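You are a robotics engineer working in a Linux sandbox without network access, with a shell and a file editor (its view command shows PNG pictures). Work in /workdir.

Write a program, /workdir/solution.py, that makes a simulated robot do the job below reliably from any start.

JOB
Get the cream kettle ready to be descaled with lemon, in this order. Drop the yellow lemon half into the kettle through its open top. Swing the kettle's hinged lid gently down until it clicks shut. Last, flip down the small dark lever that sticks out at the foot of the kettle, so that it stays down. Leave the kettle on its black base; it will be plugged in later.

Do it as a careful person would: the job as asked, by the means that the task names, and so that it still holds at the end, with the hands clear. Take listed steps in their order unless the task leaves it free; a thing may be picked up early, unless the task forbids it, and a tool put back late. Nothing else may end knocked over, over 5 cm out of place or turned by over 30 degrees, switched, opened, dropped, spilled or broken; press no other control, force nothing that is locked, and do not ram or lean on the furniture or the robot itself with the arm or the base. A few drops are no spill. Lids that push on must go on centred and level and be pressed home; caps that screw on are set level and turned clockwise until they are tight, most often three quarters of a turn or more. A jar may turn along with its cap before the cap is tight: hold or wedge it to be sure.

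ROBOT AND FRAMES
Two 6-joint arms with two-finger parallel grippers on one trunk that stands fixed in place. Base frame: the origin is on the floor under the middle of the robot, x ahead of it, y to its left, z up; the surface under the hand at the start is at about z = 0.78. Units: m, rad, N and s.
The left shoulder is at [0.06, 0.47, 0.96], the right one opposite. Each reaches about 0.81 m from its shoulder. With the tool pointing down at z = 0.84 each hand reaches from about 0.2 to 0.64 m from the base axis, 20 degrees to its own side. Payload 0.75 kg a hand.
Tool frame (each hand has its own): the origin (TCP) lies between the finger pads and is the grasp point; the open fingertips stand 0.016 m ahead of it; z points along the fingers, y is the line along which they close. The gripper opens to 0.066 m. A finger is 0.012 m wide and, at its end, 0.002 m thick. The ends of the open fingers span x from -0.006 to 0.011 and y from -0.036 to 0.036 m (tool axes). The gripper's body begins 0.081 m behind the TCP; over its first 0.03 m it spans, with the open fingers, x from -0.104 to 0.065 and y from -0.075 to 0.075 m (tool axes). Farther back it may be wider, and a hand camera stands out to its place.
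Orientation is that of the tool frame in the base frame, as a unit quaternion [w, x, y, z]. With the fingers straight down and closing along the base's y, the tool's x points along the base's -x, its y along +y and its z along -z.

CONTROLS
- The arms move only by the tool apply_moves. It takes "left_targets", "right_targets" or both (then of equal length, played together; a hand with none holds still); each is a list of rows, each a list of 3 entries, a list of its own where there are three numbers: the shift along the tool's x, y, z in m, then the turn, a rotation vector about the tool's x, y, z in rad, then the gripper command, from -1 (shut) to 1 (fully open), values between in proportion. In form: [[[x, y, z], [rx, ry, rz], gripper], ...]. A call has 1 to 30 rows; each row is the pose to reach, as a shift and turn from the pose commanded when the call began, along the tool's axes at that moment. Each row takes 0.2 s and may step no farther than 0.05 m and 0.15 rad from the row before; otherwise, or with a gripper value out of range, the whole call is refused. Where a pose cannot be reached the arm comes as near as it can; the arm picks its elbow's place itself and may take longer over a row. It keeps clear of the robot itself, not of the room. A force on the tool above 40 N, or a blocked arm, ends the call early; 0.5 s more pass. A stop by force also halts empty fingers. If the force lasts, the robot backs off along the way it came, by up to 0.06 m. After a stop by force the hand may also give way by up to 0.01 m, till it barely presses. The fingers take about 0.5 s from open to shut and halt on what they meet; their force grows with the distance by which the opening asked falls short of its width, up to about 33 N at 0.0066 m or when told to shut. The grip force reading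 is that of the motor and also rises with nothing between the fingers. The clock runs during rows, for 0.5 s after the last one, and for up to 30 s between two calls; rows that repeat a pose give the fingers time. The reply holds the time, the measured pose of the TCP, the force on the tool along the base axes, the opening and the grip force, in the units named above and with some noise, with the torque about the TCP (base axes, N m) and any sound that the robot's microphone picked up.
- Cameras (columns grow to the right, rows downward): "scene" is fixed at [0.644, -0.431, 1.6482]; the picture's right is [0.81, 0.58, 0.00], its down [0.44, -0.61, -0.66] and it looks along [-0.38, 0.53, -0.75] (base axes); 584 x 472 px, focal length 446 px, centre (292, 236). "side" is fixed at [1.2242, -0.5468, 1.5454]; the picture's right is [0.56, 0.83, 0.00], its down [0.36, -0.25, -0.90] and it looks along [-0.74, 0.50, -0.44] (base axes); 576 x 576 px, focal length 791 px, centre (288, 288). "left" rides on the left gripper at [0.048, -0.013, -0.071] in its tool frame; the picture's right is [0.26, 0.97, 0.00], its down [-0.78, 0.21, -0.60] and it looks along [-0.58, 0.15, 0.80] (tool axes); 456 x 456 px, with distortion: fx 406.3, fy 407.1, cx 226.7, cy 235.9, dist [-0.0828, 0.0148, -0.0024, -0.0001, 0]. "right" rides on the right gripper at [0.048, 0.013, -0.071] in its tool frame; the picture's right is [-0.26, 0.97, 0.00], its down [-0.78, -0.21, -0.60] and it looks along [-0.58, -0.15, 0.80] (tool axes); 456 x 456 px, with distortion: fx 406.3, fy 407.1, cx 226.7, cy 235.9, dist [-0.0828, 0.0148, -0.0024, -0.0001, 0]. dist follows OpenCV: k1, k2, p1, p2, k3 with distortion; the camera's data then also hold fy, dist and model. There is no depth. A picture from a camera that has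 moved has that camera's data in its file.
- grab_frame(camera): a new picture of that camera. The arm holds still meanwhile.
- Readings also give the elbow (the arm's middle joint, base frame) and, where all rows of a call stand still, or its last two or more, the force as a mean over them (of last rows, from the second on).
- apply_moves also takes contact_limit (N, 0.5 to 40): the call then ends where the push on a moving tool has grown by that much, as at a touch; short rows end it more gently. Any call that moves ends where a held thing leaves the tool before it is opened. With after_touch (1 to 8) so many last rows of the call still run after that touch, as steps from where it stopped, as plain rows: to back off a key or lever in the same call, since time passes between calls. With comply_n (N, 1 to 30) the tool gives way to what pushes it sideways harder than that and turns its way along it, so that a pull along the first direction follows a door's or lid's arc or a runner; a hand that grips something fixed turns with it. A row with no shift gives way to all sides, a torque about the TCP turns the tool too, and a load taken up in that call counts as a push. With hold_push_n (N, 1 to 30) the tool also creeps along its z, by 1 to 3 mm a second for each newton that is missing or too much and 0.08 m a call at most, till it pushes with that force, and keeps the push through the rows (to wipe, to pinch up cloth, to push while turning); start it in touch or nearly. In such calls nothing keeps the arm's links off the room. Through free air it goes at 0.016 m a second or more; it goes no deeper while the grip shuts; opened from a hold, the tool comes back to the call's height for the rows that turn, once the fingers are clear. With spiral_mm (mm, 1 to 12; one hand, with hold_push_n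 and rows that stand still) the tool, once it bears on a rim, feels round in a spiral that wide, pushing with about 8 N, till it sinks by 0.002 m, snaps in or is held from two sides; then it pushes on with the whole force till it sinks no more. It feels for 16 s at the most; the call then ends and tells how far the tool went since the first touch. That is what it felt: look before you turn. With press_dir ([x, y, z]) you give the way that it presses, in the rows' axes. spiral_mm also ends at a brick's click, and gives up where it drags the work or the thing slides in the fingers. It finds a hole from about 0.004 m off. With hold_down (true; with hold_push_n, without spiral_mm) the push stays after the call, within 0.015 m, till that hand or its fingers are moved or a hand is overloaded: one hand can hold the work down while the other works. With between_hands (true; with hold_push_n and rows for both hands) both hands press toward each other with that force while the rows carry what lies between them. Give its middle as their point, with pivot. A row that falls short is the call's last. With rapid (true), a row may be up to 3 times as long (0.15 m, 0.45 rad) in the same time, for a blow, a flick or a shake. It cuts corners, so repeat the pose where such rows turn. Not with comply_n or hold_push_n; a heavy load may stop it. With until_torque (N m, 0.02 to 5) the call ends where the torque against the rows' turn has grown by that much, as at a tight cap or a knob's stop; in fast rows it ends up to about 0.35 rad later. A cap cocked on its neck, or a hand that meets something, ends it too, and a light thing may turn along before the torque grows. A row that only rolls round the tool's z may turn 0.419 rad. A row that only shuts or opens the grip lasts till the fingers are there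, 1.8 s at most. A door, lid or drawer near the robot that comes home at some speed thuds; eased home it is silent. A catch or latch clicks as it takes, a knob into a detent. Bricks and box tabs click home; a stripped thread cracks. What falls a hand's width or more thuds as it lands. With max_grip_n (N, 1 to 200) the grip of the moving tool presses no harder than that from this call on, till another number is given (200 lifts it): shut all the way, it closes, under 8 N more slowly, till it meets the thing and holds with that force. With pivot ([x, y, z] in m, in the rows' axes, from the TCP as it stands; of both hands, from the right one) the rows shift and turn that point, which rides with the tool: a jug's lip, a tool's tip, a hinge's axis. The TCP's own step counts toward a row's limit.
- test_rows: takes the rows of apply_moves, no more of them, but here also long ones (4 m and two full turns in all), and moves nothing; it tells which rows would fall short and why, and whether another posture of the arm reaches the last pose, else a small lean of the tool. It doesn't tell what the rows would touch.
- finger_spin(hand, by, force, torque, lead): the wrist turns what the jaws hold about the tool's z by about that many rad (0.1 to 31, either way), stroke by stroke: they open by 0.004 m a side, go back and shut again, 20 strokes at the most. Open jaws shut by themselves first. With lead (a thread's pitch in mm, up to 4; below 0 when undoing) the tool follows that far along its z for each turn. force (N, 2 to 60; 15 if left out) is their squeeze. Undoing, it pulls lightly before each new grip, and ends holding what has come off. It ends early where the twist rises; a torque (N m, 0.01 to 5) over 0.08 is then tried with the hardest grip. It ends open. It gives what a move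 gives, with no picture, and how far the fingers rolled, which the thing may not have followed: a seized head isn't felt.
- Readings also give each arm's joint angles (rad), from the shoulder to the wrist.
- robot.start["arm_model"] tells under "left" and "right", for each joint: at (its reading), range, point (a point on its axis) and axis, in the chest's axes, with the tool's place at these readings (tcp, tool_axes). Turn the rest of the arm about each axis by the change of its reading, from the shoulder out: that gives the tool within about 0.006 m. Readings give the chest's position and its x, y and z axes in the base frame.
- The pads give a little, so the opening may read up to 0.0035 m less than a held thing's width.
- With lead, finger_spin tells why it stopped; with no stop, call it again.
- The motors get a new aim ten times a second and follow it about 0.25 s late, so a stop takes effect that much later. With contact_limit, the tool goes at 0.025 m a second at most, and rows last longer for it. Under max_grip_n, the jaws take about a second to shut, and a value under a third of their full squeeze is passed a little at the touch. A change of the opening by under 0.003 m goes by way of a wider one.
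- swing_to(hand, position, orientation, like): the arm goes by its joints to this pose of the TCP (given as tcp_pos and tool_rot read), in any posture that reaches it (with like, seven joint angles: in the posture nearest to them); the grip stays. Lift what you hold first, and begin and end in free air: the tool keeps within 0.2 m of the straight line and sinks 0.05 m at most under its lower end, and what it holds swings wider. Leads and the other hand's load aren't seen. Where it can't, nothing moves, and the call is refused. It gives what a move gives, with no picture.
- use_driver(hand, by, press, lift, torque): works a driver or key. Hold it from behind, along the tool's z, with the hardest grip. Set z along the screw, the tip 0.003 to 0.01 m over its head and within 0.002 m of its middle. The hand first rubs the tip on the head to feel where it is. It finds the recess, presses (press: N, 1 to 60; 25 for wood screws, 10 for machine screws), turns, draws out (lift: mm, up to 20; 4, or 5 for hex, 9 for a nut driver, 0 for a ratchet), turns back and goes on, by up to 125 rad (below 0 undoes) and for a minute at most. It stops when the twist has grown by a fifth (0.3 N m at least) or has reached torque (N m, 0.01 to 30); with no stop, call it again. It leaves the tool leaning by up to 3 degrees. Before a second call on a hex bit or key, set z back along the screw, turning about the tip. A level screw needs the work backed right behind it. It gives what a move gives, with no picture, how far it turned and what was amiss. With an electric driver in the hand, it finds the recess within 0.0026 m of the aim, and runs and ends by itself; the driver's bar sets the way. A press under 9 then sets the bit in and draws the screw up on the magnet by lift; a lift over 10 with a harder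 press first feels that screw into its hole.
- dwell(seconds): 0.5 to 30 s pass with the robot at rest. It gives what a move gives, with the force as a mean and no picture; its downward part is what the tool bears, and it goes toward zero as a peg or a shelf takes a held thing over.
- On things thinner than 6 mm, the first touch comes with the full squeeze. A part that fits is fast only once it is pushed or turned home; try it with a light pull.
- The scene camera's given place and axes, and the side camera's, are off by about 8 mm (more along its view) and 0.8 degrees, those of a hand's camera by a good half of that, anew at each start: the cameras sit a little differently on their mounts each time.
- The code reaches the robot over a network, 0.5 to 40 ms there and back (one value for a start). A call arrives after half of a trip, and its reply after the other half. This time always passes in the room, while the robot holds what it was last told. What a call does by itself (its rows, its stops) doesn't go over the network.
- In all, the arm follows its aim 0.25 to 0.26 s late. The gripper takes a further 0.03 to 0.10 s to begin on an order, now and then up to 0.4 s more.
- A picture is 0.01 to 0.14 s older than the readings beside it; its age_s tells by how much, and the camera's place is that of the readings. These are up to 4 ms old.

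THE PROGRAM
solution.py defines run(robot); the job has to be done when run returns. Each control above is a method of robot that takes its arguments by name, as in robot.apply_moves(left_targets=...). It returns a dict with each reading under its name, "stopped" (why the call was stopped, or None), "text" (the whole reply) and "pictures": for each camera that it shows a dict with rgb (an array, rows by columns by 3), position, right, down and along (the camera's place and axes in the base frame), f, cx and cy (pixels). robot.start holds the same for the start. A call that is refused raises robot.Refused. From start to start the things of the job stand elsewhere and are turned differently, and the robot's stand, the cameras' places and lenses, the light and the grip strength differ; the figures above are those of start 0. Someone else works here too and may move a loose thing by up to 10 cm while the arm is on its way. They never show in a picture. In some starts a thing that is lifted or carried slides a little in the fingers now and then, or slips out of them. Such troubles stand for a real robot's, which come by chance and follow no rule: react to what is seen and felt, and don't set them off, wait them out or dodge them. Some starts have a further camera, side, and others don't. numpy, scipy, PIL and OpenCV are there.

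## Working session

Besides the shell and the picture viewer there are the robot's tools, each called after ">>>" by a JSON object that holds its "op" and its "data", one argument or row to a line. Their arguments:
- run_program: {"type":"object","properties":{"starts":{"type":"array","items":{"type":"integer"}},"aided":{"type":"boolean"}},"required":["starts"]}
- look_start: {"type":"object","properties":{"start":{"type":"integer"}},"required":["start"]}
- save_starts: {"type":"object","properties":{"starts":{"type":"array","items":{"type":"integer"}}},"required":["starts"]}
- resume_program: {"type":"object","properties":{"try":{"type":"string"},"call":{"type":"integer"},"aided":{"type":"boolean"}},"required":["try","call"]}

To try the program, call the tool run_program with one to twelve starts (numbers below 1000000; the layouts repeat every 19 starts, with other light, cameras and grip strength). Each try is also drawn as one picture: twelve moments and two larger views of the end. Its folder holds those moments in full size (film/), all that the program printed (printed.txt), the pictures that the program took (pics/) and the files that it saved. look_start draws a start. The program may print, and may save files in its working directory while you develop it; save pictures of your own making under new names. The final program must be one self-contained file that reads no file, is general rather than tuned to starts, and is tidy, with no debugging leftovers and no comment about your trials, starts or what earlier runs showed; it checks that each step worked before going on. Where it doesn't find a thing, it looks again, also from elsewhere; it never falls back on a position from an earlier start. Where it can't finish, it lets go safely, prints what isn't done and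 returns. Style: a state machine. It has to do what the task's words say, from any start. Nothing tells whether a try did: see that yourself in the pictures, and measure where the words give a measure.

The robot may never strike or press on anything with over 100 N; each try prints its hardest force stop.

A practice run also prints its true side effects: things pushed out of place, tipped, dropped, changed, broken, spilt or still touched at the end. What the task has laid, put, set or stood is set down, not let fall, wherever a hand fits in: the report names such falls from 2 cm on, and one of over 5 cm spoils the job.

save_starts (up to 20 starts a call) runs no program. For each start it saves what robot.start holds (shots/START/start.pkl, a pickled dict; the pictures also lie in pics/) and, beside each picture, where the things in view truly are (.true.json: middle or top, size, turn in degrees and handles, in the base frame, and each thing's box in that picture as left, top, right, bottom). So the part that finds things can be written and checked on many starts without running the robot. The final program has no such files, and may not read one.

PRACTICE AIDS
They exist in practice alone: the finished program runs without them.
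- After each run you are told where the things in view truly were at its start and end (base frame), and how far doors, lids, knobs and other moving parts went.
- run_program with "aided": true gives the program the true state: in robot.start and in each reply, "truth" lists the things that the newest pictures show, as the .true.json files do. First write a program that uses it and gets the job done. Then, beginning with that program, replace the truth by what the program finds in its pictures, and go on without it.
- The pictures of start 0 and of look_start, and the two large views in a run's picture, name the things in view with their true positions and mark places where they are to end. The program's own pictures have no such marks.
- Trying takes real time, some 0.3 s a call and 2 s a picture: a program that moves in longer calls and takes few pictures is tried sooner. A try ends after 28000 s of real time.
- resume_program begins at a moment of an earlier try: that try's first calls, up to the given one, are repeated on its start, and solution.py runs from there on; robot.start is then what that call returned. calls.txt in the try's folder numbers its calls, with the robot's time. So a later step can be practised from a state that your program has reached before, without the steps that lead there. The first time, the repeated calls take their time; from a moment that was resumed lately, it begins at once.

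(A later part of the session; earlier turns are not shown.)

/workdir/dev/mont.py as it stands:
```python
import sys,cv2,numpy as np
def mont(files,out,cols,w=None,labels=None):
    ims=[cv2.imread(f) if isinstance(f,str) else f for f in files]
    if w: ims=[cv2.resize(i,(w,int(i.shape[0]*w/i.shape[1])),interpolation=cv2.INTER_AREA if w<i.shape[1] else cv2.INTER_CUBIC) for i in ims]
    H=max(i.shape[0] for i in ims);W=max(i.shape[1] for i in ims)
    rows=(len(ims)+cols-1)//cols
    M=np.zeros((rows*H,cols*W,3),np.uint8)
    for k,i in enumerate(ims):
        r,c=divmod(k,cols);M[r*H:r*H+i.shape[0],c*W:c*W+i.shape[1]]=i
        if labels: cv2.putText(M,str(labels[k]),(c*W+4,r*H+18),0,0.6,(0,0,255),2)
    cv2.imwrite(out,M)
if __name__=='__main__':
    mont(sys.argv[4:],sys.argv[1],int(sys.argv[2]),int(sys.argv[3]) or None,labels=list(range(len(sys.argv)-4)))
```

View /workdir/viz/crop.png

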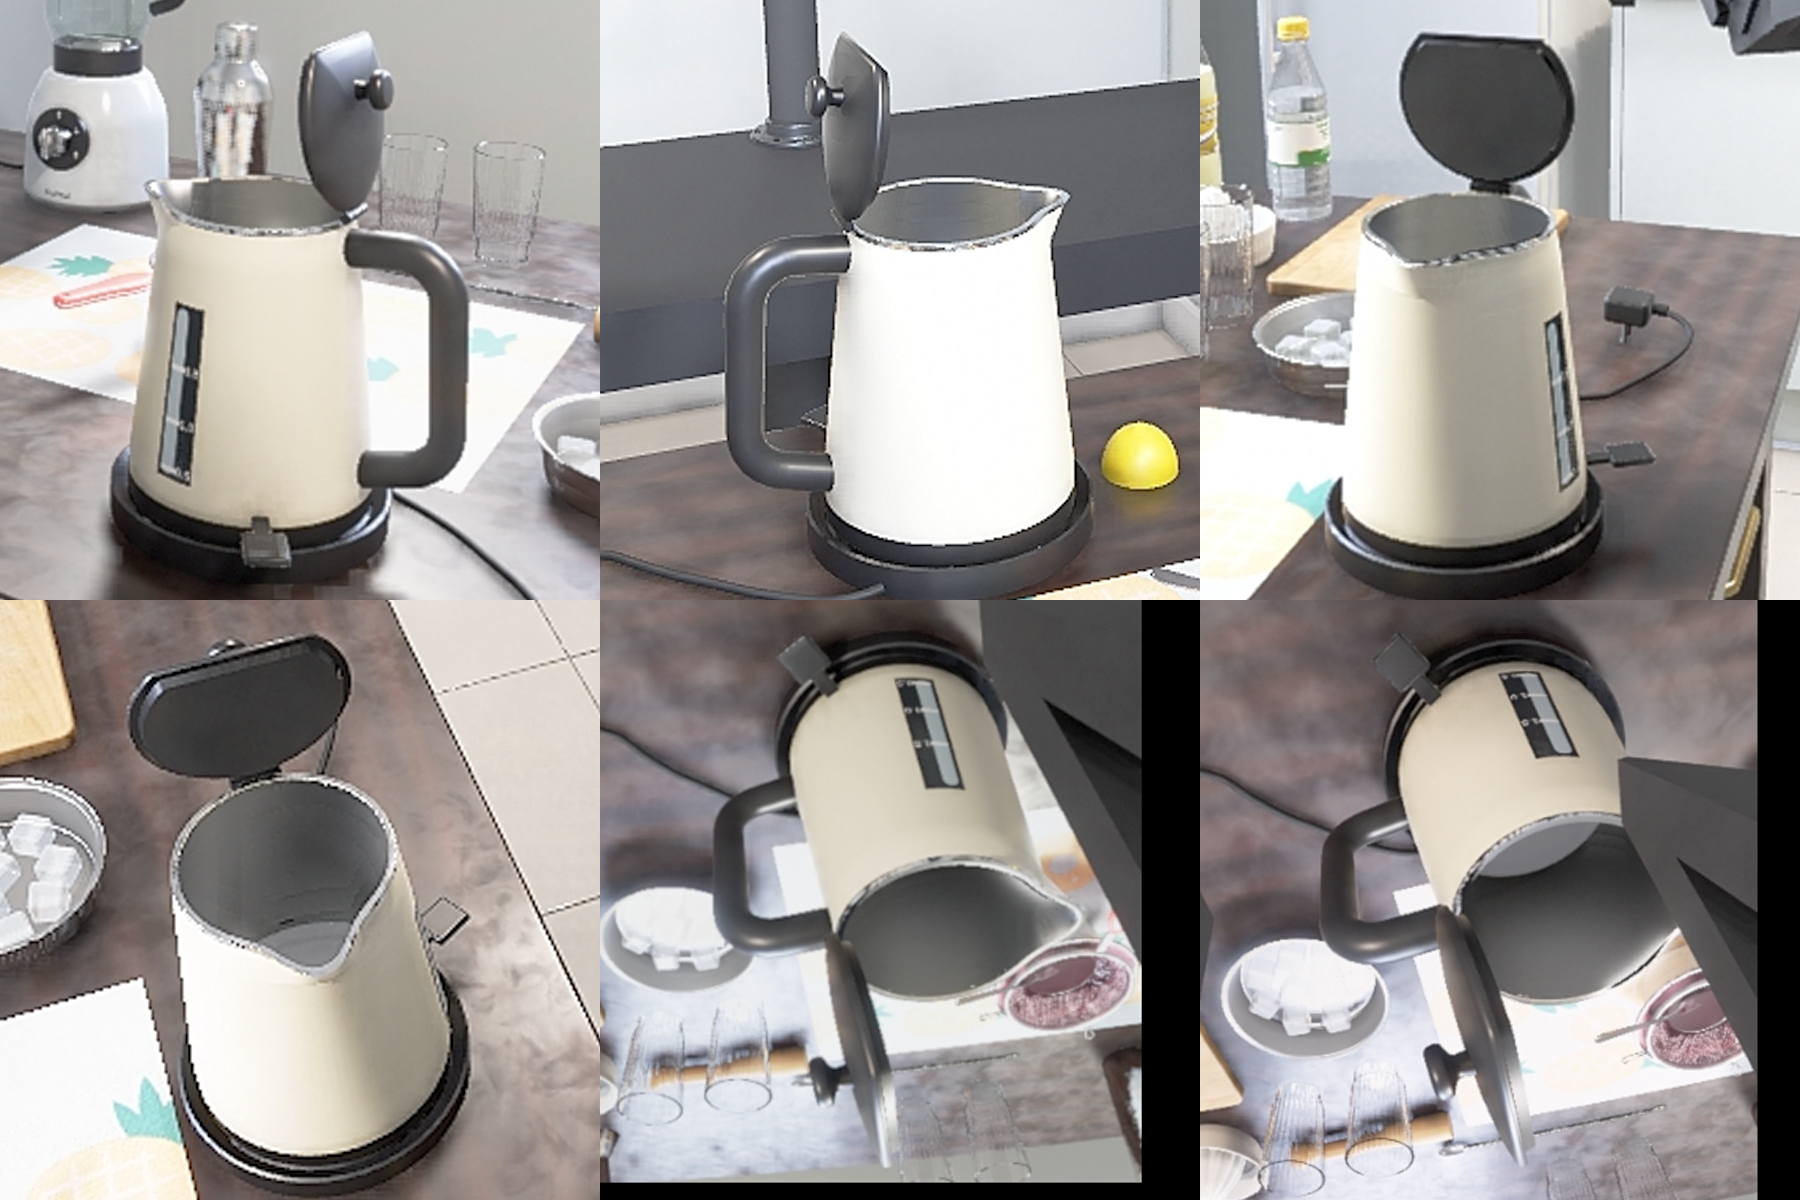

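```bash
cd /workdir; cat > dev/xlib.py <<'E'
import numpy as np, pickle, cv2
from scipy.spatial.transform import Rotation as Rot
def q2R(q): return Rot.from_quat([q[1],q[2],q[3],q[0]]).as_matrix()
def R2q(R):
    x,y,z,w=Rot.from_matrix(R).as_quat(); return [w,x,y,z]
def tool_R(az,tilt,roll=0.):
    """fingers lean by tilt from straight down toward azimuth az (deg)"""
    return Rot.from_euler('z',az,degrees=True).as_matrix()@Rot.from_euler('y',-tilt,degrees=True).as_matrix()@np.diag([-1.,1,-1])@Rot.from_euler('z',roll,degrees=True).as_matrix()
LOG=[]
class Arm:
    def __init__(s,robot,side):
        s.r=robot;s.side=side;s.last=robot.start;s.grip=1.0
        s.cp=s.p.copy();s.cR=s.R.copy()
    @property
    def p(s): return np.array(s.last[s.side+'_tcp_pos'])
    @property
    def R(s): return q2R(s.last[s.side+'_tool_rot'])
    def rep(s,tag=''):
        l=s.last;k=s.side
        print(f"{tag:10s}{k[0]} t={l['time']:.1f} p={s.p.round(4)} err={((s.p-s.cp)*1000).round(1)} rerr={np.degrees(Rot.from_matrix(s.R@s.cR.T).as_rotvec()).round(1)} F={l[k+'_ft_force']} w={l[k+'_grip_width']} gf={l[k+'_grip_force']} stop={l['stopped']}", [ (a,b) for a,b in l.items() if 'sound' in a])
    def path(s,poses,step=0.03,rstep=0.1,grip=None,hold=0,tag='',**kw):
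        if grip is not None: s.grip=grip
        pts=[];p0,R0=s.cp,s.cR
        for p1,R1 in poses:
            p1=np.array(p1,float);rv=Rot.from_matrix(R0.T@R1).as_rotvec()
            n=max(1,int(np.ceil(max(np.linalg.norm(p1-p0)/step,np.linalg.norm(rv)/rstep))))
            for i in range(1,n+1): pts.append((p0+(p1-p0)*i/n,R0@Rot.from_rotvec(rv*i/n).as_matrix()))
            p0,R0=p1,R1
        pts+=[pts[-1]]*hold
        while pts:
            ch,pts=pts[:30],pts[30:]
            rows=[[list(s.cR.T@(p-s.cp)),list(Rot.from_matrix(s.cR.T@R).as_rotvec()),s.grip] for p,R in ch]
            s.last=s.r.apply_moves(**{s.side+'_targets':rows},**kw)
            s.cp,s.cR=ch[-1]
            if s.last['stopped']:
                s.rep(tag);print(s.last['text']);s.cp=s.p.copy();s.cR=s.R.copy();return False
        s.rep(tag);return True
    def go(s,p,R=None,**kw): return s.path([(p,s.cR if R is None else R)],**kw)
    def snap(s,tag='',cam=None):
        r=s.r.grab_frame(camera=cam or s.side);r['tag']=tag;r['cam']=cam or s.side;LOG.append(r);return r
def save(): pickle.dump(LOG,open('log.pkl','wb'))
def truth(r): return {t['name']:t for t in r['truth']} if isinstance(r['truth'],list) else {t['name']:t for t in r['truth']['things']}
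E
cat > dev/x1.py <<'E'
def run(robot):
    T=truth(robot.start);print(robot.start['truth'])
    piv=np.array(T['kettle lid']['pivot']);ax=np.array([piv[0],piv[1]+0.062,0.78]);lem=np.array(T['lemon half']['centre'])
    sw=np.array(T['kettle switch']['centre'])
    L=Arm(robot,'left');R=Arm(robot,'right')
    R.go(R.p,grip=-1,hold=3);print(R.last['text']);print(R.last.keys(),R.last['pictures'].keys() if 'pictures' in R.last else None)
    r=R.snap('closed');print(r['text'],r.keys())
    R.go(ax+[-0.16,-0.16,0.36],tool_R(45,0));R.snap('a')
    R.go(ax+[-0.19,-0.13,0.25],tool_R(35,0));R.snap('b')
    R.go(ax+[-0.17,-0.11,0.15],tool_R(35,10));R.snap('c')
    R.go(sw+[-0.04,-0.025,0.07],tool_R(35,25));R.snap('d')
    R.go(sw+[-0.015,-0.01,0.04],tool_R(35,25));R.snap('e');R.snap('e','side');R.snap('e','scene')
    R.go(ax+[-0.19,-0.13,0.25],tool_R(35,0))
    R.go(ax+[-0.2,-0.25,0.36],tool_R(35,0))
    az=np.degrees(np.arctan2(lem[1]-0.47,lem[0]-0.06))
    u=np.array([np.cos(np.radians(az)),np.sin(np.radians(az)),0])
    L.go(lem-0.1*u+[0,0,0.25],tool_R(az,0));L.snap('a')
    L.go(lem-0.05*u+[0,0,0.12],tool_R(az,10));L.snap('b')
    L.go(lem-0.02*u+[0,0,0.06],tool_R(az,15));L.snap('c');L.snap('c','side');L.snap('c','scene')
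    save()
E
cat dev/xlib.py dev/x1.py > solution.py
```

```text
(no output)
```

>>> {"op": "run_program", "data": {
  "starts": [6],
  "aided": true
}}

```text
start 6: the program ran to its end; ended at 17 s after 24 calls; force stops 0; side effects: none; picture: runs/002_start6/film.png
truly, at the start (base frame, m): lemon half middle [0.397, 0.236, 0.797], turned -108.0 degrees; kettle middle [0.42, -0.081, 0.894], turned -90.0 degrees; kettle lid middle [0.421, -0.103, 1.052], turned to 81.8 degrees (shut 0.0, open 82.0); kettle switch middle [0.323, -0.106, 0.818], turned to 0.0 degrees (shut 0.0, open 14.0); kettle base middle [0.42, -0.05, 0.791], turned -90.0 degrees; ribbed glass middle [0.45, 0.82, 1.388], turned -90.0 degrees; kettle base cord middle [0.401, -0.251, 0.789]
truly, at the end (base frame, m): lemon half middle [0.397, 0.236, 0.797], turned -108.0 degrees; kettle middle [0.42, -0.081, 0.894], turned -90.0 degrees; kettle lid middle [0.421, -0.103, 1.052], turned to 81.8 degrees (shut 0.0, open 82.0); kettle switch middle [0.323, -0.106, 0.818], turned to 0.0 degrees (shut 0.0, open 14.0); mesh strainer middle [0.643, 0.121, 0.83], turned -112.0 degrees; kettle base middle [0.42, -0.05, 0.791], turned -90.0 degrees; grape dish middle [0.61, 0.475, 0.798], turned -90.0 degrees; teaspoon middle [0.673, 0.049, 0.845], turned -105.0 degrees; steel bowl middle [0.695, 0.098, 0.812], turned -90.0 degrees; pineapple print placemat middle [0.698, 0.1, 0.781]; kettle base plug middle [0.388, -0.38, 0.801], turned -90.0 degrees; kettle base cord middle [0.401, -0.251, 0.789]; sugar spoon middle [0.608, 0.588, 0.784], turned 2.0 degrees; sugar pot middle [0.765, 0.47, 0.803], turned -90.0 degrees
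truly, parts that move: kettle lid turns from 0 (shut) to 82 (open) degrees: 81.8 at the start, 81.8 to 81.8 on the way, 81.8 at the end; kettle switch turns from 0 (shut) to 14 (open) degrees: 0 at the start, 0 to 0 on the way, 0 at the end; right table drawer slides from 0 (shut) to 320 (open) mm: 0 at the start, 0 to 0 on the way, 0 at the end
 0.0, 1.506, -0.003, 1.96, -0.003]
left_elbow: [0.0257, 0.4701, 1.2637]
right_tcp_pos: [0.2679, -0.1128, 1.1774]
right_tool_rot: [-0.002, -0.001, 1.0, -0.005]
right_ft_force: [-1.7, -2.1, -4.3]
right_mean force: [-0.96, -0.85, -2.3]
right_wrist_torque: [0.0, -0.08, -0.04]
right_grip_width: 0.0
right_grip_force: 24.0
right_joint angles: [1.044, 0.353, 0.0, 0.67, 0.002, 2.129, 1.04]
right_elbow: [0.1409, -0.3312, 1.2203]
right joints allow a turn about the tool's z of: [1.92, -4.014]
chest position: [-0.0001, 0.0002, 0.96]
chest axes: [[1.0, 0.0, 0.0], [0.0, 1.0, 0.0], [0.0, 0.0, 1.0]]
dict_keys(['stopped', 'text', 'time', 'left_tcp_pos', 'left_tool_rot', 'left_ft_force', 'left_mean force', 'left_wrist_torque', 'left_grip_width', 'left_grip_force', 'left_joint angles', 'left_elbow', 'right_tcp_pos', 'right_tool_rot', 'right_ft_force', 'right_mean force', 'right_wrist_torque', 'right_grip_width', 'right_grip_force', 'right_joint angles', 'right_elbow', "right joints allow a turn about the tool's z of", 'chest position', 'chest axes', 'truth', 'pictures']) dict_keys([])
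taken dict_keys(['stopped', 'text', 'taken', 'truth', 'pictures', 'tag', 'cam'])
          r t=3.7 p=[ 0.2605 -0.2068  1.1357] err=[ 0.5  3.2 -4.3] rerr=[-0.5  0.5 -0.1] F=[8.5, 12.8, 10.1] w=0.0 gf=24.4 stop=None []
          r t=5.1 p=[ 0.2313 -0.1821  1.0341] err=[ 1.3 -2.1  4.1] rerr=[0.5 0.  0.4] F=[1.9, 2.0, 6.3] w=0.0 gf=24.1 stop=None []
          r t=6.4 p=[ 0.2513 -0.1597  0.9386] err=[1.3 0.3 8.6] rerr=[ 0.8  0.  -0.1] F=[2.1, 0.7, 7.2] w=0.0 gf=24.8 stop=None []
          r t=7.5 p=[ 0.2842 -0.13    0.8958] err=[1.2 1.  7.8] rerr=[ 0.5 -0.1 -0.5] F=[1.6, 0.5, 6.5] w=0.0 gf=24.6 stop=None []
          r t=8.5 p=[ 0.3053 -0.1179  0.861 ] err=[-2.7 -1.9  3. ] rerr=[-0.1  0.3 -0.2] F=[-7.0, -9.5, 2.5] w=0.0 gf=24.4 stop=None []
          r t=10.5 p=[ 0.2311 -0.1801  1.022 ] err=[ 1.1 -0.1 -8. ] rerr=[-1.   0.4  0.1] F=[0.4, 2.0, -7.3] w=0.0 gf=24.0 stop=None []
          r t=12.2 p=[ 0.2202 -0.3001  1.1349] err=[ 0.2 -0.1 -5.1] rerr=[-0.3  0.5  0.2] F=[0.3, 2.4, -7.8] w=0.0 gf=24.0 stop=None []
          l t=14.3 p=[0.3145 0.2957 1.0516] err=[-0.4  2.7  4.6] rerr=[ 0.1 -0.4  0.3] F=[0.5, -0.1, 4.8] w=0.066 gf=0.1 stop=None []
          l t=15.8 p=[0.3575 0.2645 0.9192] err=[ 1.6 -0.   2.2] rerr=[ 0.1 -0.5 -0. ] F=[1.0, -1.9, 6.9] w=0.066 gf=0.0 stop=None []
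          l t=16.9 p=[0.3817 0.2478 0.8625] err=[1.1 0.4 5.5] rerr=[ 0.3 -0.4 -0. ] F=[1.8, -1.1, 6.8] w=0.066 gf=0.0 stop=None []
```

```bash
cd /workdir; ls runs/002_start6 runs/002_start6/*/; cat runs/002_start6/calls.txt | cut -c1-200 | head; python3 dev/mont.py viz/a.png 4 456 $(ls runs/002_start6/pics/*.png | grep -v 000_)
```

```text
runs/002_start6:
calls.txt
film
film.png
log.pkl
pics
printed.txt
solution.py

runs/002_start6/film/:
00_0s.png
01_0s.png
02_5s.png
03_5s.png
04_9s.png
05_9s.png
06_14s.png
07_14s.png
08_17s.png
09_17s.png
10_17s.png
11_17s.png

runs/002_start6/pics/:
000_left.json
000_left.png
000_right.json
000_right.png
000_scene.json
000_scene.png
000_side.json
000_side.png
002_right.json
002_right.png
004_right.json
004_right.png
007_right.json
007_right.png
009_right.json
009_right.png
011_right.json
011_right.png
013_right.json
013_right.png
014_side.json
014_side.png
015_scene.json
015_scene.png
020_left.json
020_left.png
022_left.json
022_left.png
024_left.json
024_left.png
025_side.json
025_side.png
026_scene.json
026_scene.png
1 1.6 s apply_moves
2 1.6 s grab_frame
3 3.7 s apply_moves
4 3.8 s grab_frame
5 5.1 s apply_moves
6 5.1 s grab_frame
7 6.4 s apply_moves
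8 6.4 s grab_frame
9 7.5 s apply_moves
10 7.5 s grab_frame
```

View /workdir/viz/a.png

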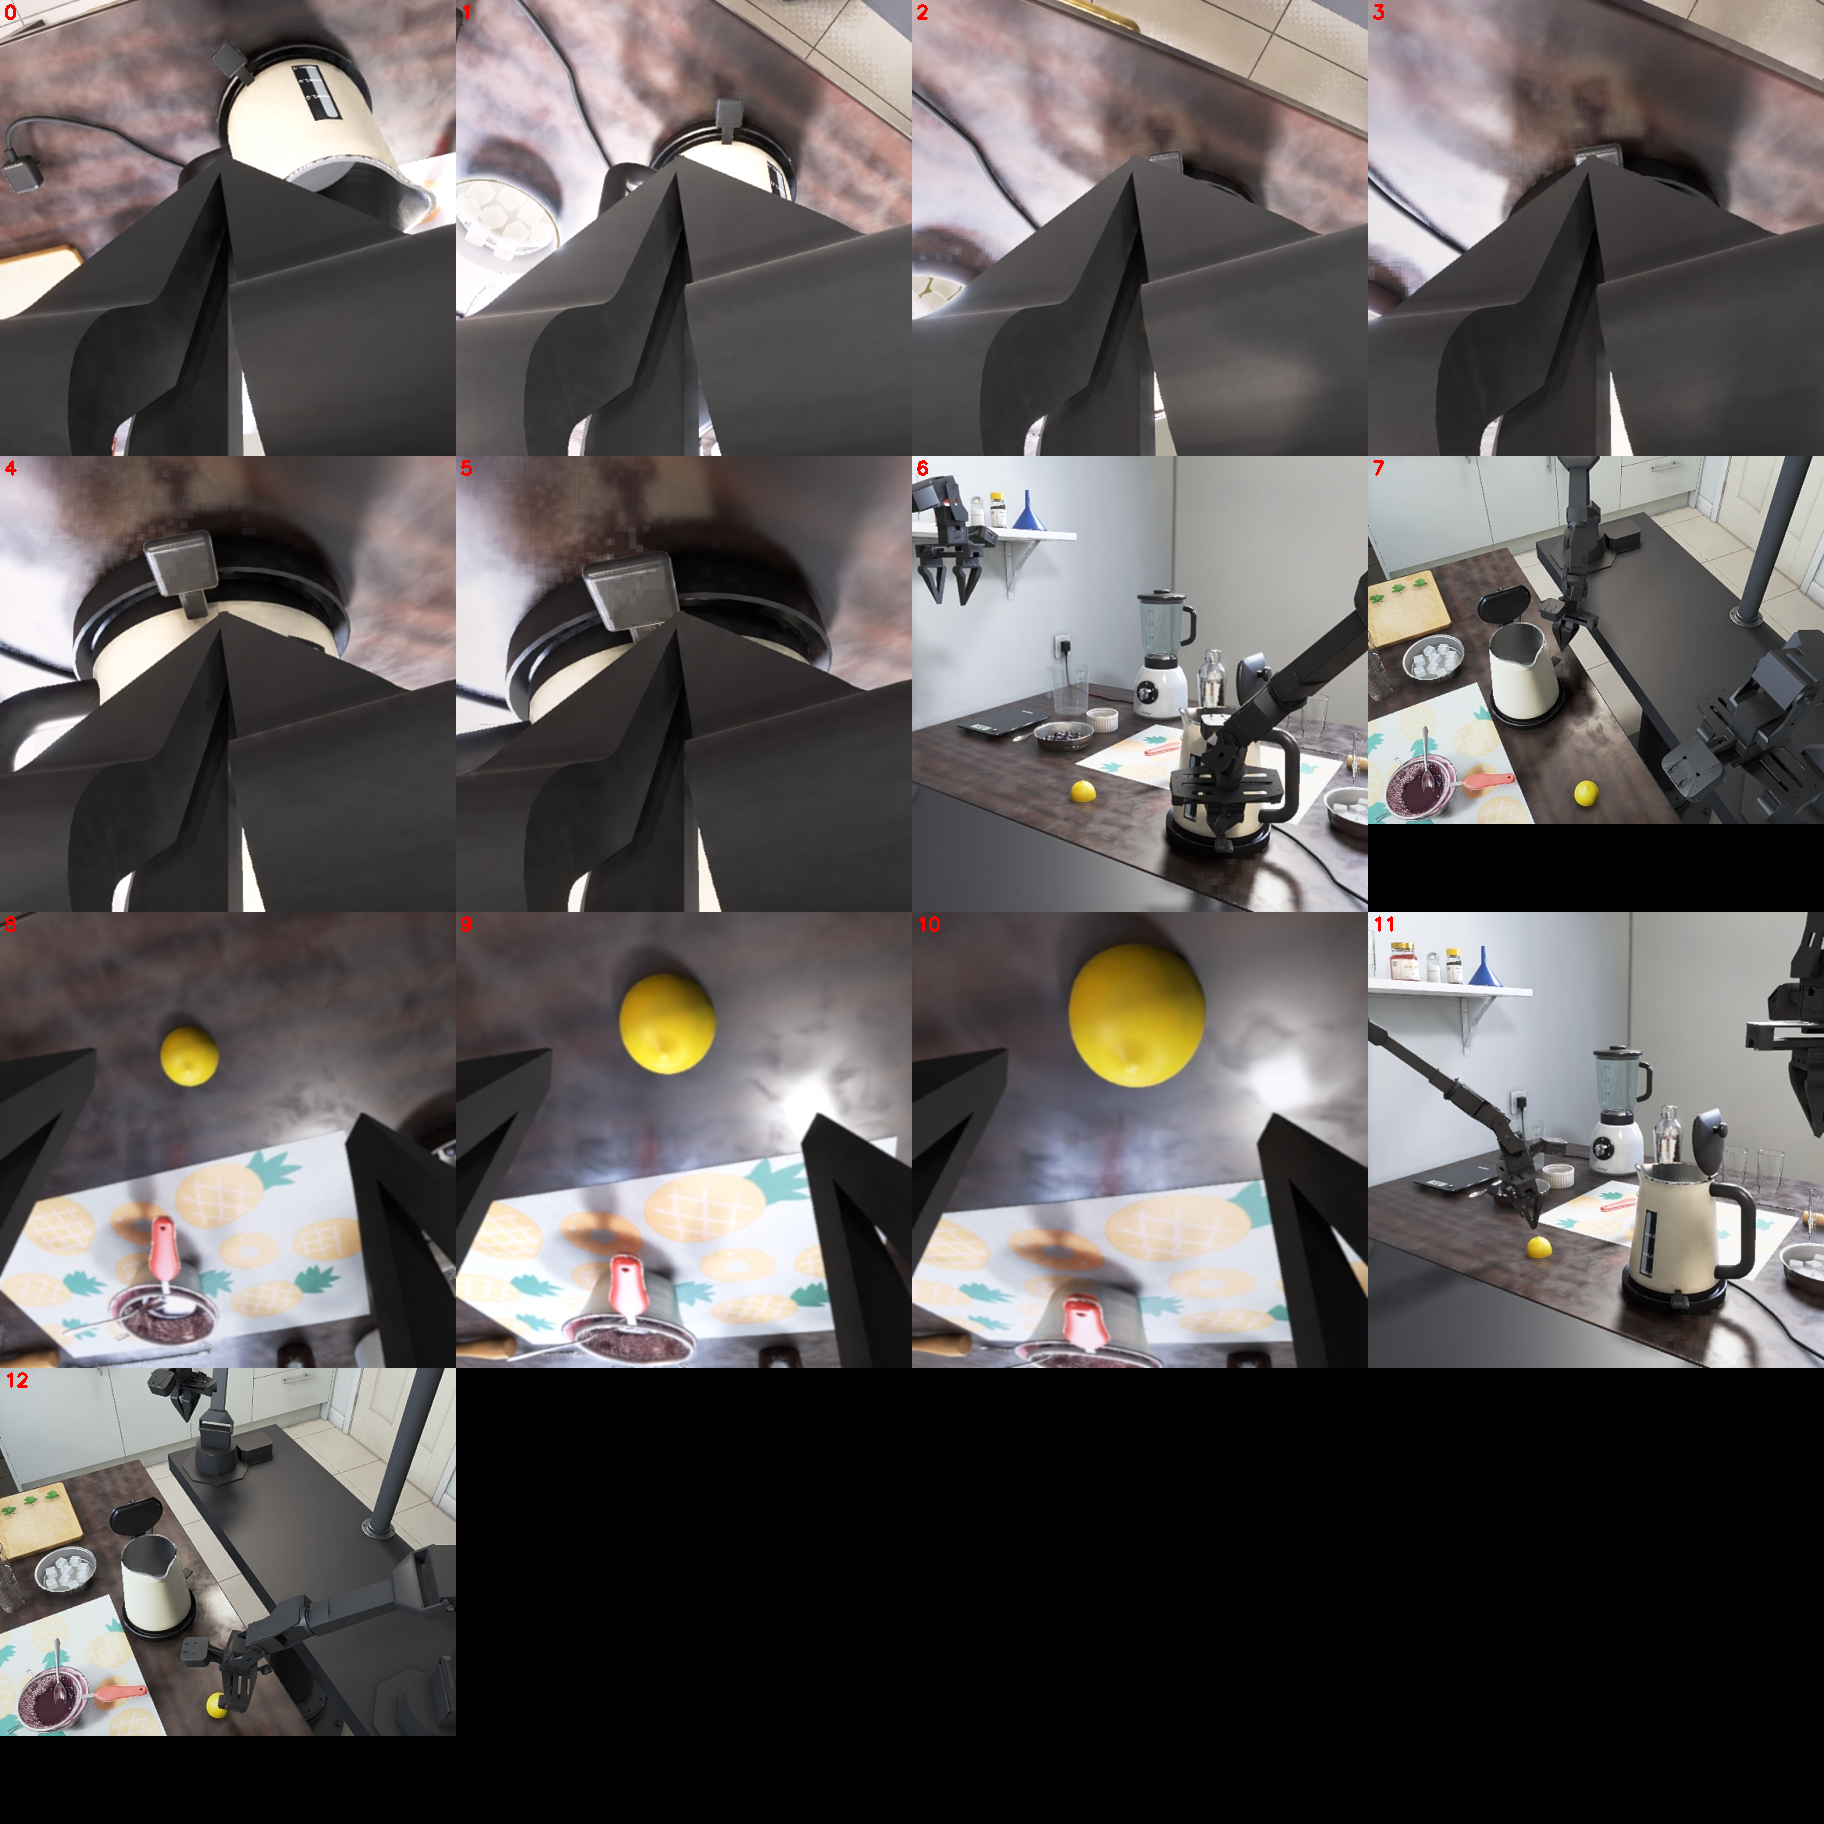

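```bash
cd /workdir; cat > dev/x2.py <<'E'
def run(robot):
    T=truth(robot.start)
    piv=np.array(T['kettle lid']['pivot']);ax=np.array([piv[0],piv[1]+0.062,0.78])
    sw=np.array(T['kettle switch']['centre'])
    R=Arm(robot,'right')
    Rl=tool_R(70,40)
    def lidpt(a,along=0.075,up=0.012,side=-0.028):
        a=np.radians(a);return piv+np.array([side,along*np.cos(a)-up*np.sin(a),along*np.sin(a)+up*np.cos(a)])-0.016*Rl[:,2]
    R.go(lidpt(82)+[-0.05,-0.10,0.08],Rl);R.snap('open')
    R.go(lidpt(82)+[0,-0.04,0.0],Rl,grip=-1);R.snap('a');R.snap('a','side')
    for a in [90,80,70,60,50,40,30,20,12,6,2,-2,-6,-10,-14]:
        R.go(lidpt(a),Rl,step=0.005,hold=2)
        t=truth(R.last)
        print(a,t.get('kettle lid',{}).get('now'),t['kettle']['centre'],R.last['right_mean force'],[l for l in R.last['text'].split('\n') if not l.startswith(('left','right','chest','time'))])
        if a in(60,20,-6): R.snap('a','side')
    R.go(lidpt(0)+[0,-0.01,0.05],Rl);R.snap('a','side');print(truth(R.last)['kettle lid'])
    R.go(ax+[-0.16,-0.14,0.32],tool_R(35,20))
    Rs=tool_R(33,30)
    R.go(sw+[-0.06,-0.035,0.1],Rs)
    R.go(sw-0.016*Rs[:,2]+[0,0,0.02],Rs);R.snap('sw')
    for dz in [0.01,0.005,0,-0.005,-0.01,-0.015,-0.02,-0.025,-0.03]:
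        R.go(sw-0.016*Rs[:,2]+[0,0,dz],Rs,step=0.005,hold=2)
        t=truth(R.last)
        print(dz,t.get('kettle switch',{}).get('now'),t['kettle']['centre'],R.last['right_mean force'],[l for l in R.last['text'].split('\n') if not l.startswith(('left','right','chest','time'))])
        if dz in(0,-0.02): R.snap('sw')
        if t['kettle switch']['now']>13: break
    R.go(sw-0.016*Rs[:,2]+[0,0,0.03],Rs);R.snap('sw');print(truth(R.last)['kettle switch'])
    R.go(sw+[-0.06,-0.035,0.1],Rs,grip=1);R.snap('sw');R.snap('a','side')
    save()
E
cat dev/xlib.py dev/x2.py > solution.py
```

```text
(no output)
```

>>> {"op": "run_program", "data": {
  "starts": [6],
  "aided": true
}}

```text
start 6: the program ran to its end; ended at 46 s after 44 calls; force stops 0; side effects: none; picture: runs/003_start6/film.png
truly, at the start (base frame, m): lemon half middle [0.397, 0.236, 0.797], turned -108.0 degrees; kettle middle [0.42, -0.081, 0.894], turned -90.0 degrees; kettle lid middle [0.421, -0.103, 1.052], turned to 81.8 degrees (shut 0.0, open 82.0); kettle switch middle [0.323, -0.106, 0.818], turned to 0.0 degrees (shut 0.0, open 14.0); kettle base middle [0.42, -0.05, 0.791], turned -90.0 degrees; ribbed glass middle [0.45, 0.82, 1.388], turned -90.0 degrees; kettle base cord middle [0.401, -0.251, 0.789]
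truly, at the end (base frame, m): lemon half middle [0.397, 0.236, 0.797], turned -108.0 degrees; kettle middle [0.42, -0.081, 0.894], turned -90.0 degrees; kettle lid middle [0.421, -0.053, 0.995], turned to -0.0 degrees (shut 0.0, open 82.0); kettle switch middle [0.325, -0.105, 0.809], turned to 14.0 degrees (shut 0.0, open 14.0); kettle base middle [0.42, -0.05, 0.791], turned -90.0 degrees; kettle base cord middle [0.401, -0.251, 0.789]; kettle base plug middle [0.388, -0.38, 0.801], turned -90.0 degrees; ice cube middle [0.564, -0.238, 0.792], turned -104.0 degrees; ice cube middle [0.553, -0.267, 0.792], turned 148.0 degrees; ice cube middle [0.59, -0.217, 0.792], turned 102.0 degrees; ice cube middle [0.566, -0.302, 0.792], turned 147.0 degrees; ice dish middle [0.595, -0.265, 0.798], turned -90.0 degrees; ice cube middle [0.606, -0.246, 0.792], turned 146.0 degrees; ice cube middle [0.595, -0.278, 0.792], turned 132.0 degrees; ice cube middle [0.601, -0.311, 0.792], turned -140.0 degrees; ice cube middle [0.64, -0.251, 0.792], turned 3.0 degrees
truly, parts that move: kettle lid turns from 0 (shut) to 82 (open) degrees: 81.8 at the start, -0 to 81.8 on the way, -0 at the end; kettle switch turns from 0 (shut) to 14 (open) degrees: 0 at the start, 0 to 14 on the way, 14 at the end
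, 'now': -0.0, 'shut_open': [0.0, 82.0]}
          r t=30.2 p=[ 0.2623 -0.1876  1.098 ] err=[ 2.3  2.4 -2. ] rerr=[0.1 0.2 0.3] F=[8.4, 10.4, 5.6] w=0.0002 gf=23.8 stop=None []
          r t=32.1 p=[ 0.2633 -0.1403  0.9262] err=[0.3 0.7 8.2] rerr=[ 0.9 -0.2 -0.6] F=[1.4, 0.6, 7.3] w=0.0002 gf=23.7 stop=None []
          r t=33.4 p=[ 0.3125 -0.113   0.8561] err=[-3.8 -2.6  4.2] rerr=[ 0.2  0.1 -0.1] F=[-6.2, -8.0, 3.7] w=0.0002 gf=23.8 stop=None []
          r t=35.0 p=[ 0.3146 -0.1112  0.8468] err=[-1.7 -0.8  4.9] rerr=[ 0.3 -0.  -0.1] F=[-4.2, -6.9, 5.0] w=0.0002 gf=23.4 stop=None []
0.01 0.0 [0.42, -0.081, 0.894] [-4.82, -7.03, 4.9] []
          r t=36.3 p=[ 0.3158 -0.1103  0.8417] err=[-0.5  0.1  4.8] rerr=[ 0.4 -0.1 -0.1] F=[-4.4, -5.2, 5.8] w=0.0002 gf=24.0 stop=None []
0.005 0.0 [0.42, -0.081, 0.894] [-4.45, -5.15, 5.51] []
          r t=37.6 p=[ 0.3163 -0.1095  0.8372] err=[0.  0.9 5.3] rerr=[ 0.5 -0.2 -0.2] F=[-2.7, -3.0, 4.7] w=0.0002 gf=23.6 stop=None []
0 0.0 [0.42, -0.081, 0.894] [-2.16, -3.19, 5.55] []
          r t=38.9 p=[ 0.3168 -0.1087  0.8324] err=[0.5 1.7 5.5] rerr=[ 0.6 -0.3 -0.2] F=[-2.1, -3.0, 6.0] w=0.0002 gf=23.6 stop=None []
-0.005 0.0 [0.42, -0.081, 0.894] [-1.94, -1.72, 5.35] []
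          r t=40.2 p=[ 0.3171 -0.1077  0.8282] err=[0.8 2.7 6.3] rerr=[ 0.6 -0.3 -0. ] F=[-0.8, 1.9, 4.8] w=0.0002 gf=24.1 stop=None []
-0.01 0.3 [0.42, -0.081, 0.894] [-1.53, 1.22, 5.56] []
          r t=41.6 p=[ 0.3176 -0.1073  0.8257] err=[1.3 3.1 8.8] rerr=[ 1.  -0.4 -0.2] F=[0.3, 3.1, 6.3] w=0.0002 gf=23.2 stop=None []
-0.015 2.3 [0.42, -0.081, 0.894] [-0.42, 1.61, 6.67] []
          r t=42.9 p=[ 0.3177 -0.107   0.8202] err=[1.4 3.4 8.3] rerr=[ 0.9 -0.3 -0.1] F=[-0.2, 2.8, 5.9] w=0.0002 gf=23.6 stop=None []
-0.02 7.9 [0.42, -0.081, 0.894] [0.34, 2.95, 5.58] []
          r t=44.2 p=[ 0.3177 -0.1076  0.8147] err=[1.4 2.8 7.8] rerr=[ 0.7 -0.4 -0.1] F=[-0.1, 1.2, 6.3] w=0.0002 gf=24.0 stop=None []
-0.025 14.0 [0.42, -0.081, 0.894] [-0.74, 1.23, 5.73] ['heard: click']
          r t=45.1 p=[ 0.3129 -0.116   0.8505] err=[ -3.4  -5.6 -11.4] rerr=[-1.1  0.8  0.1] F=[-0.5, -0.8, -9.4] w=0.0002 gf=23.5 stop=None []
{'name': 'kettle switch', 'centre': [0.325, -0.105, 0.809], 'handles': [[0.32, -0.108, 0.811]], 'moves': 'turns', 'axis': [0.5, -0.87, 0.0], 'pivot': [0.357, -0.086, 0.818], 'now': 14.0, 'shut_open': [0.0, 14.0]}
          r t=46.2 p=[ 0.2651 -0.1411  0.9121] err=[ 2.1 -0.1 -5.9] rerr=[-0.3  0.2  0. ] F=[6.1, 11.3, -4.2] w=0.0661 gf=0.1 stop=None []
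```

```bash
cd /workdir; head -36 runs/003_start6/printed.txt | cut -c1-150; python3 dev/mont.py viz/a.png 4 380 $(ls runs/003_start6/pics/*.png | grep -v 000_)
```

```text
          r t=3.4 p=[ 0.3406 -0.223   1.1599] err=[ 2.1  0.1 -3.3] rerr=[-0.2  0.9  0. ] F=[10.5, 6.6, 8.1] w=0.066 gf=0.1 stop=None []
          r t=4.7 p=[ 0.3881 -0.1666  1.0897] err=[-0.4 -3.5  6.5] rerr=[ 0.4 -0.3 -0.1] F=[0.3, -0.7, 5.4] w=0.0002 gf=23.6 stop=None []
          r t=6.9 p=[ 0.3864 -0.1377  1.0834] err=[-2.1 -4.   1.1] rerr=[0.1 0.2 0.1] F=[-10.2, -9.8, -3.8] w=0.0002 gf=23.8 stop=None []
90 81.8 [0.42, -0.081, 0.894] [-9.56, -8.95, -4.35] []
          r t=8.4 p=[ 0.3868 -0.1242  1.0852] err=[-1.7 -3.7  2. ] rerr=[0.1 0.2 0.1] F=[-10.3, -9.3, -3.9] w=0.0002 gf=24.3 stop=None []
80 81.8 [0.42, -0.081, 0.894] [-9.42, -9.46, -4.49] []
          r t=9.9 p=[ 0.3861 -0.1112  1.0837] err=[-2.4 -3.9  1.9] rerr=[-0.   0.1  0.1] F=[-9.5, -9.3, -4.1] w=0.0002 gf=24.1 stop=None []
70 74.4 [0.42, -0.081, 0.894] [-9.42, -10.16, -4.47] []
          r t=11.4 p=[ 0.3866 -0.0989  1.08  ] err=[-1.9 -4.3  1.8] rerr=[-0.   0.1  0.1] F=[-9.7, -10.1, -3.6] w=0.0002 gf=23.7 stop=None []
60 -0.0 [0.42, -0.081, 0.894] [-9.63, -10.54, -4.44] ['heard: click']
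          r t=13.0 p=[ 0.3869 -0.086   1.0749] err=[-1.6 -3.4  2.5] rerr=[-0.   0.2  0. ] F=[-10.1, -10.8, -4.4] w=0.0002 gf=23.6 stop=None []
50 -0.0 [0.42, -0.081, 0.894] [-9.47, -10.61, -4.7] []
          r t=14.5 p=[ 0.3867 -0.0761  1.0672] err=[-1.8 -4.2  2.5] rerr=[-0.1  0.1  0. ] F=[-8.7, -10.7, -3.2] w=0.0002 gf=23.8 stop=None []
40 -0.0 [0.42, -0.081, 0.894] [-9.59, -11.23, -4.03] []
          r t=16.0 p=[ 0.387  -0.0669  1.0582] err=[-1.5 -4.2  3.1] rerr=[-0.1  0.1  0. ] F=[-8.3, -10.3, -2.6] w=0.0002 gf=23.4 stop=None []
30 -0.0 [0.42, -0.081, 0.894] [-8.76, -10.66, -3.41] []
          r t=17.5 p=[ 0.3883 -0.0581  1.0502] err=[-0.2 -2.8  6. ] rerr=[ 0.3 -0.2  0. ] F=[0.0, -2.8, 3.9] w=0.0002 gf=23.9 stop=None []
20 -0.0 [0.42, -0.081, 0.894] [-0.49, -2.18, 4.33] []
          r t=19.1 p=[ 0.3884 -0.0527  1.0431] err=[-0.1 -1.9  8.5] rerr=[ 0.3 -0.5 -0. ] F=[1.4, -0.3, 6.0] w=0.0002 gf=24.5 stop=None []
12 -0.0 [0.42, -0.081, 0.894] [2.0, 0.26, 6.06] []
          r t=20.4 p=[ 0.3891 -0.0502  1.035 ] err=[ 0.6 -1.9  8. ] rerr=[ 0.4 -0.3 -0.1] F=[1.6, 0.2, 6.4] w=0.0002 gf=23.6 stop=None []
6 -0.0 [0.42, -0.081, 0.894] [1.93, 0.53, 6.45] []
          r t=21.7 p=[ 0.3897 -0.0489  1.0294] err=[ 1.2 -1.8  7.5] rerr=[ 0.4 -0.3 -0.1] F=[1.1, 1.2, 7.1] w=0.0002 gf=23.7 stop=None []
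2 -0.0 [0.42, -0.081, 0.894] [1.89, 0.54, 6.89] []
          r t=23.0 p=[ 0.3893 -0.0481  1.0234] err=[ 0.8 -1.8  6.8] rerr=[ 0.4 -0.3 -0.1] F=[2.3, 0.9, 6.5] w=0.0002 gf=23.8 stop=None []
-2 -0.0 [0.42, -0.081, 0.894] [2.21, 1.04, 6.7] []
          r t=24.3 p=[ 0.3891 -0.047   1.0185] err=[ 0.6 -1.2  7.1] rerr=[ 0.5 -0.3 -0. ] F=[0.8, 0.5, 7.0] w=0.0002 gf=24.2 stop=None []
-6 -0.0 [0.42, -0.081, 0.894] [1.66, 0.84, 6.27] []
          r t=25.6 p=[ 0.3894 -0.047   1.014 ] err=[ 0.9 -1.3  7.9] rerr=[ 0.4 -0.3 -0.1] F=[0.8, -0.9, 6.6] w=0.0002 gf=23.8 stop=None []
-10 -0.0 [0.42, -0.081, 0.894] [0.79, -0.46, 6.86] []
          r t=27.0 p=[ 0.39   -0.0456  1.0137] err=[ 1.5  0.4 12.9] rerr=[ 1.2 -0.6 -0.1] F=[4.5, 4.0, 13.0] w=0.0002 gf=23.8 stop=None []
-14 -0.0 [0.42, -0.081, 0.894] [5.05, 3.71, 13.34] []
          r t=28.1 p=[ 0.3886 -0.0555  1.0519] err=[  0.1   1.2 -17.4] rerr=[-1.3  1.4  0.3] F=[0.6, 1.7, -9.0] w=0.0002 gf=24.3 stop=None []
{'name': 'kettle lid', 'centre': [0.421, -0.053, 0.995], 'handles': [[0.42, -0.037, 1.018]], 'moves': 'turns', 'axis': [1.0, 0.0, 0.0], 'pivot': [0.42
          r t=30.2 p=[ 0.2623 -0.1876  1.098 ] err=[ 2.3  2.4 -2. ] rerr=[0.1 0.2 0.3] F=[8.4, 10.4, 5.6] w=0.0002 gf=23.8 stop=None []
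          r t=32.1 p=[ 0.2633 -0.1403  0.9262] err=[0.3 0.7 8.2] rerr=[ 0.9 -0.2 -0.6] F=[1.4, 0.6, 7.3] w=0.0002 gf=23.7 stop=None []
```

View /workdir/viz/a.png

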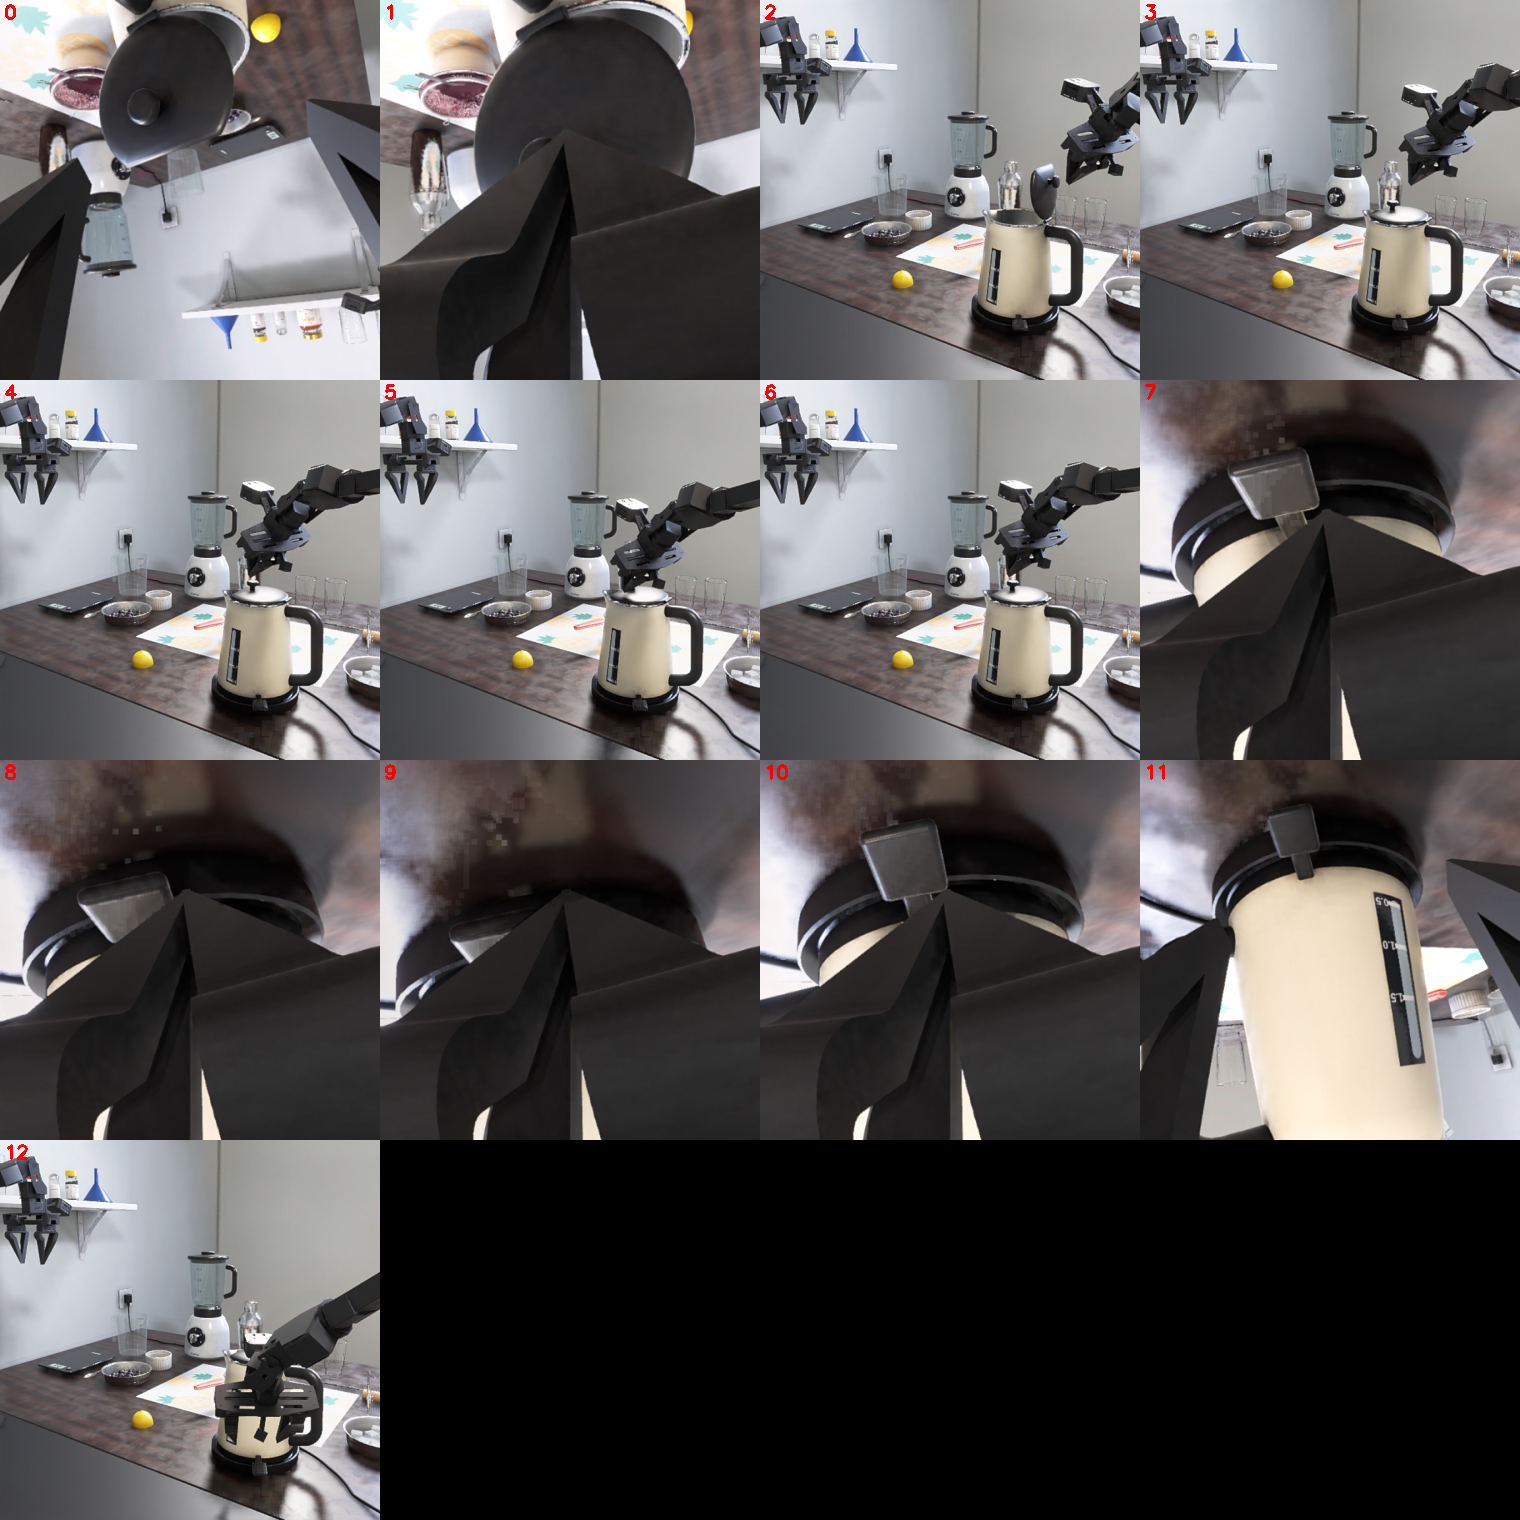

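```bash
cd /workdir; cat > dev/x3.py <<'E'
import time
def run(robot):
    T=truth(robot.start)
    piv=np.array(T['kettle lid']['pivot']);ax=np.array([piv[0],piv[1]+0.062,0.78])
    R=Arm(robot,'right')
    Rl=tool_R(70,40)
    def lidpt(a,along=0.075,up=0.012,side=-0.028):
        a=np.radians(a);return piv+np.array([side,along*np.cos(a)-up*np.sin(a),along*np.sin(a)+up*np.cos(a)])-0.016*Rl[:,2]
    R.go(lidpt(82)+[-0.05,-0.10,0.08],Rl)
    R.go(lidpt(82)+[0,-0.04,0.0],Rl,grip=-1)
    R.go(lidpt(76),Rl,step=0.01)
    for a in np.arange(75,50,-1.):
        R.go(lidpt(a),Rl,step=0.005)
        t=truth(R.last);n=t['kettle lid']['now']
        print(a,n,[l for l in R.last['text'].split('\n') if not l.startswith(('left','right','chest'))])
        if n<a-2:
            for k in range(6):
                r=robot.grab_frame(camera='right');print(r['taken'],r['text'],truth(r)['kettle lid']['now']);time.sleep(0.03)
        if n<1:break
E
cat dev/xlib.py dev/x3.py > solution.py
```

```text
(no output)
```

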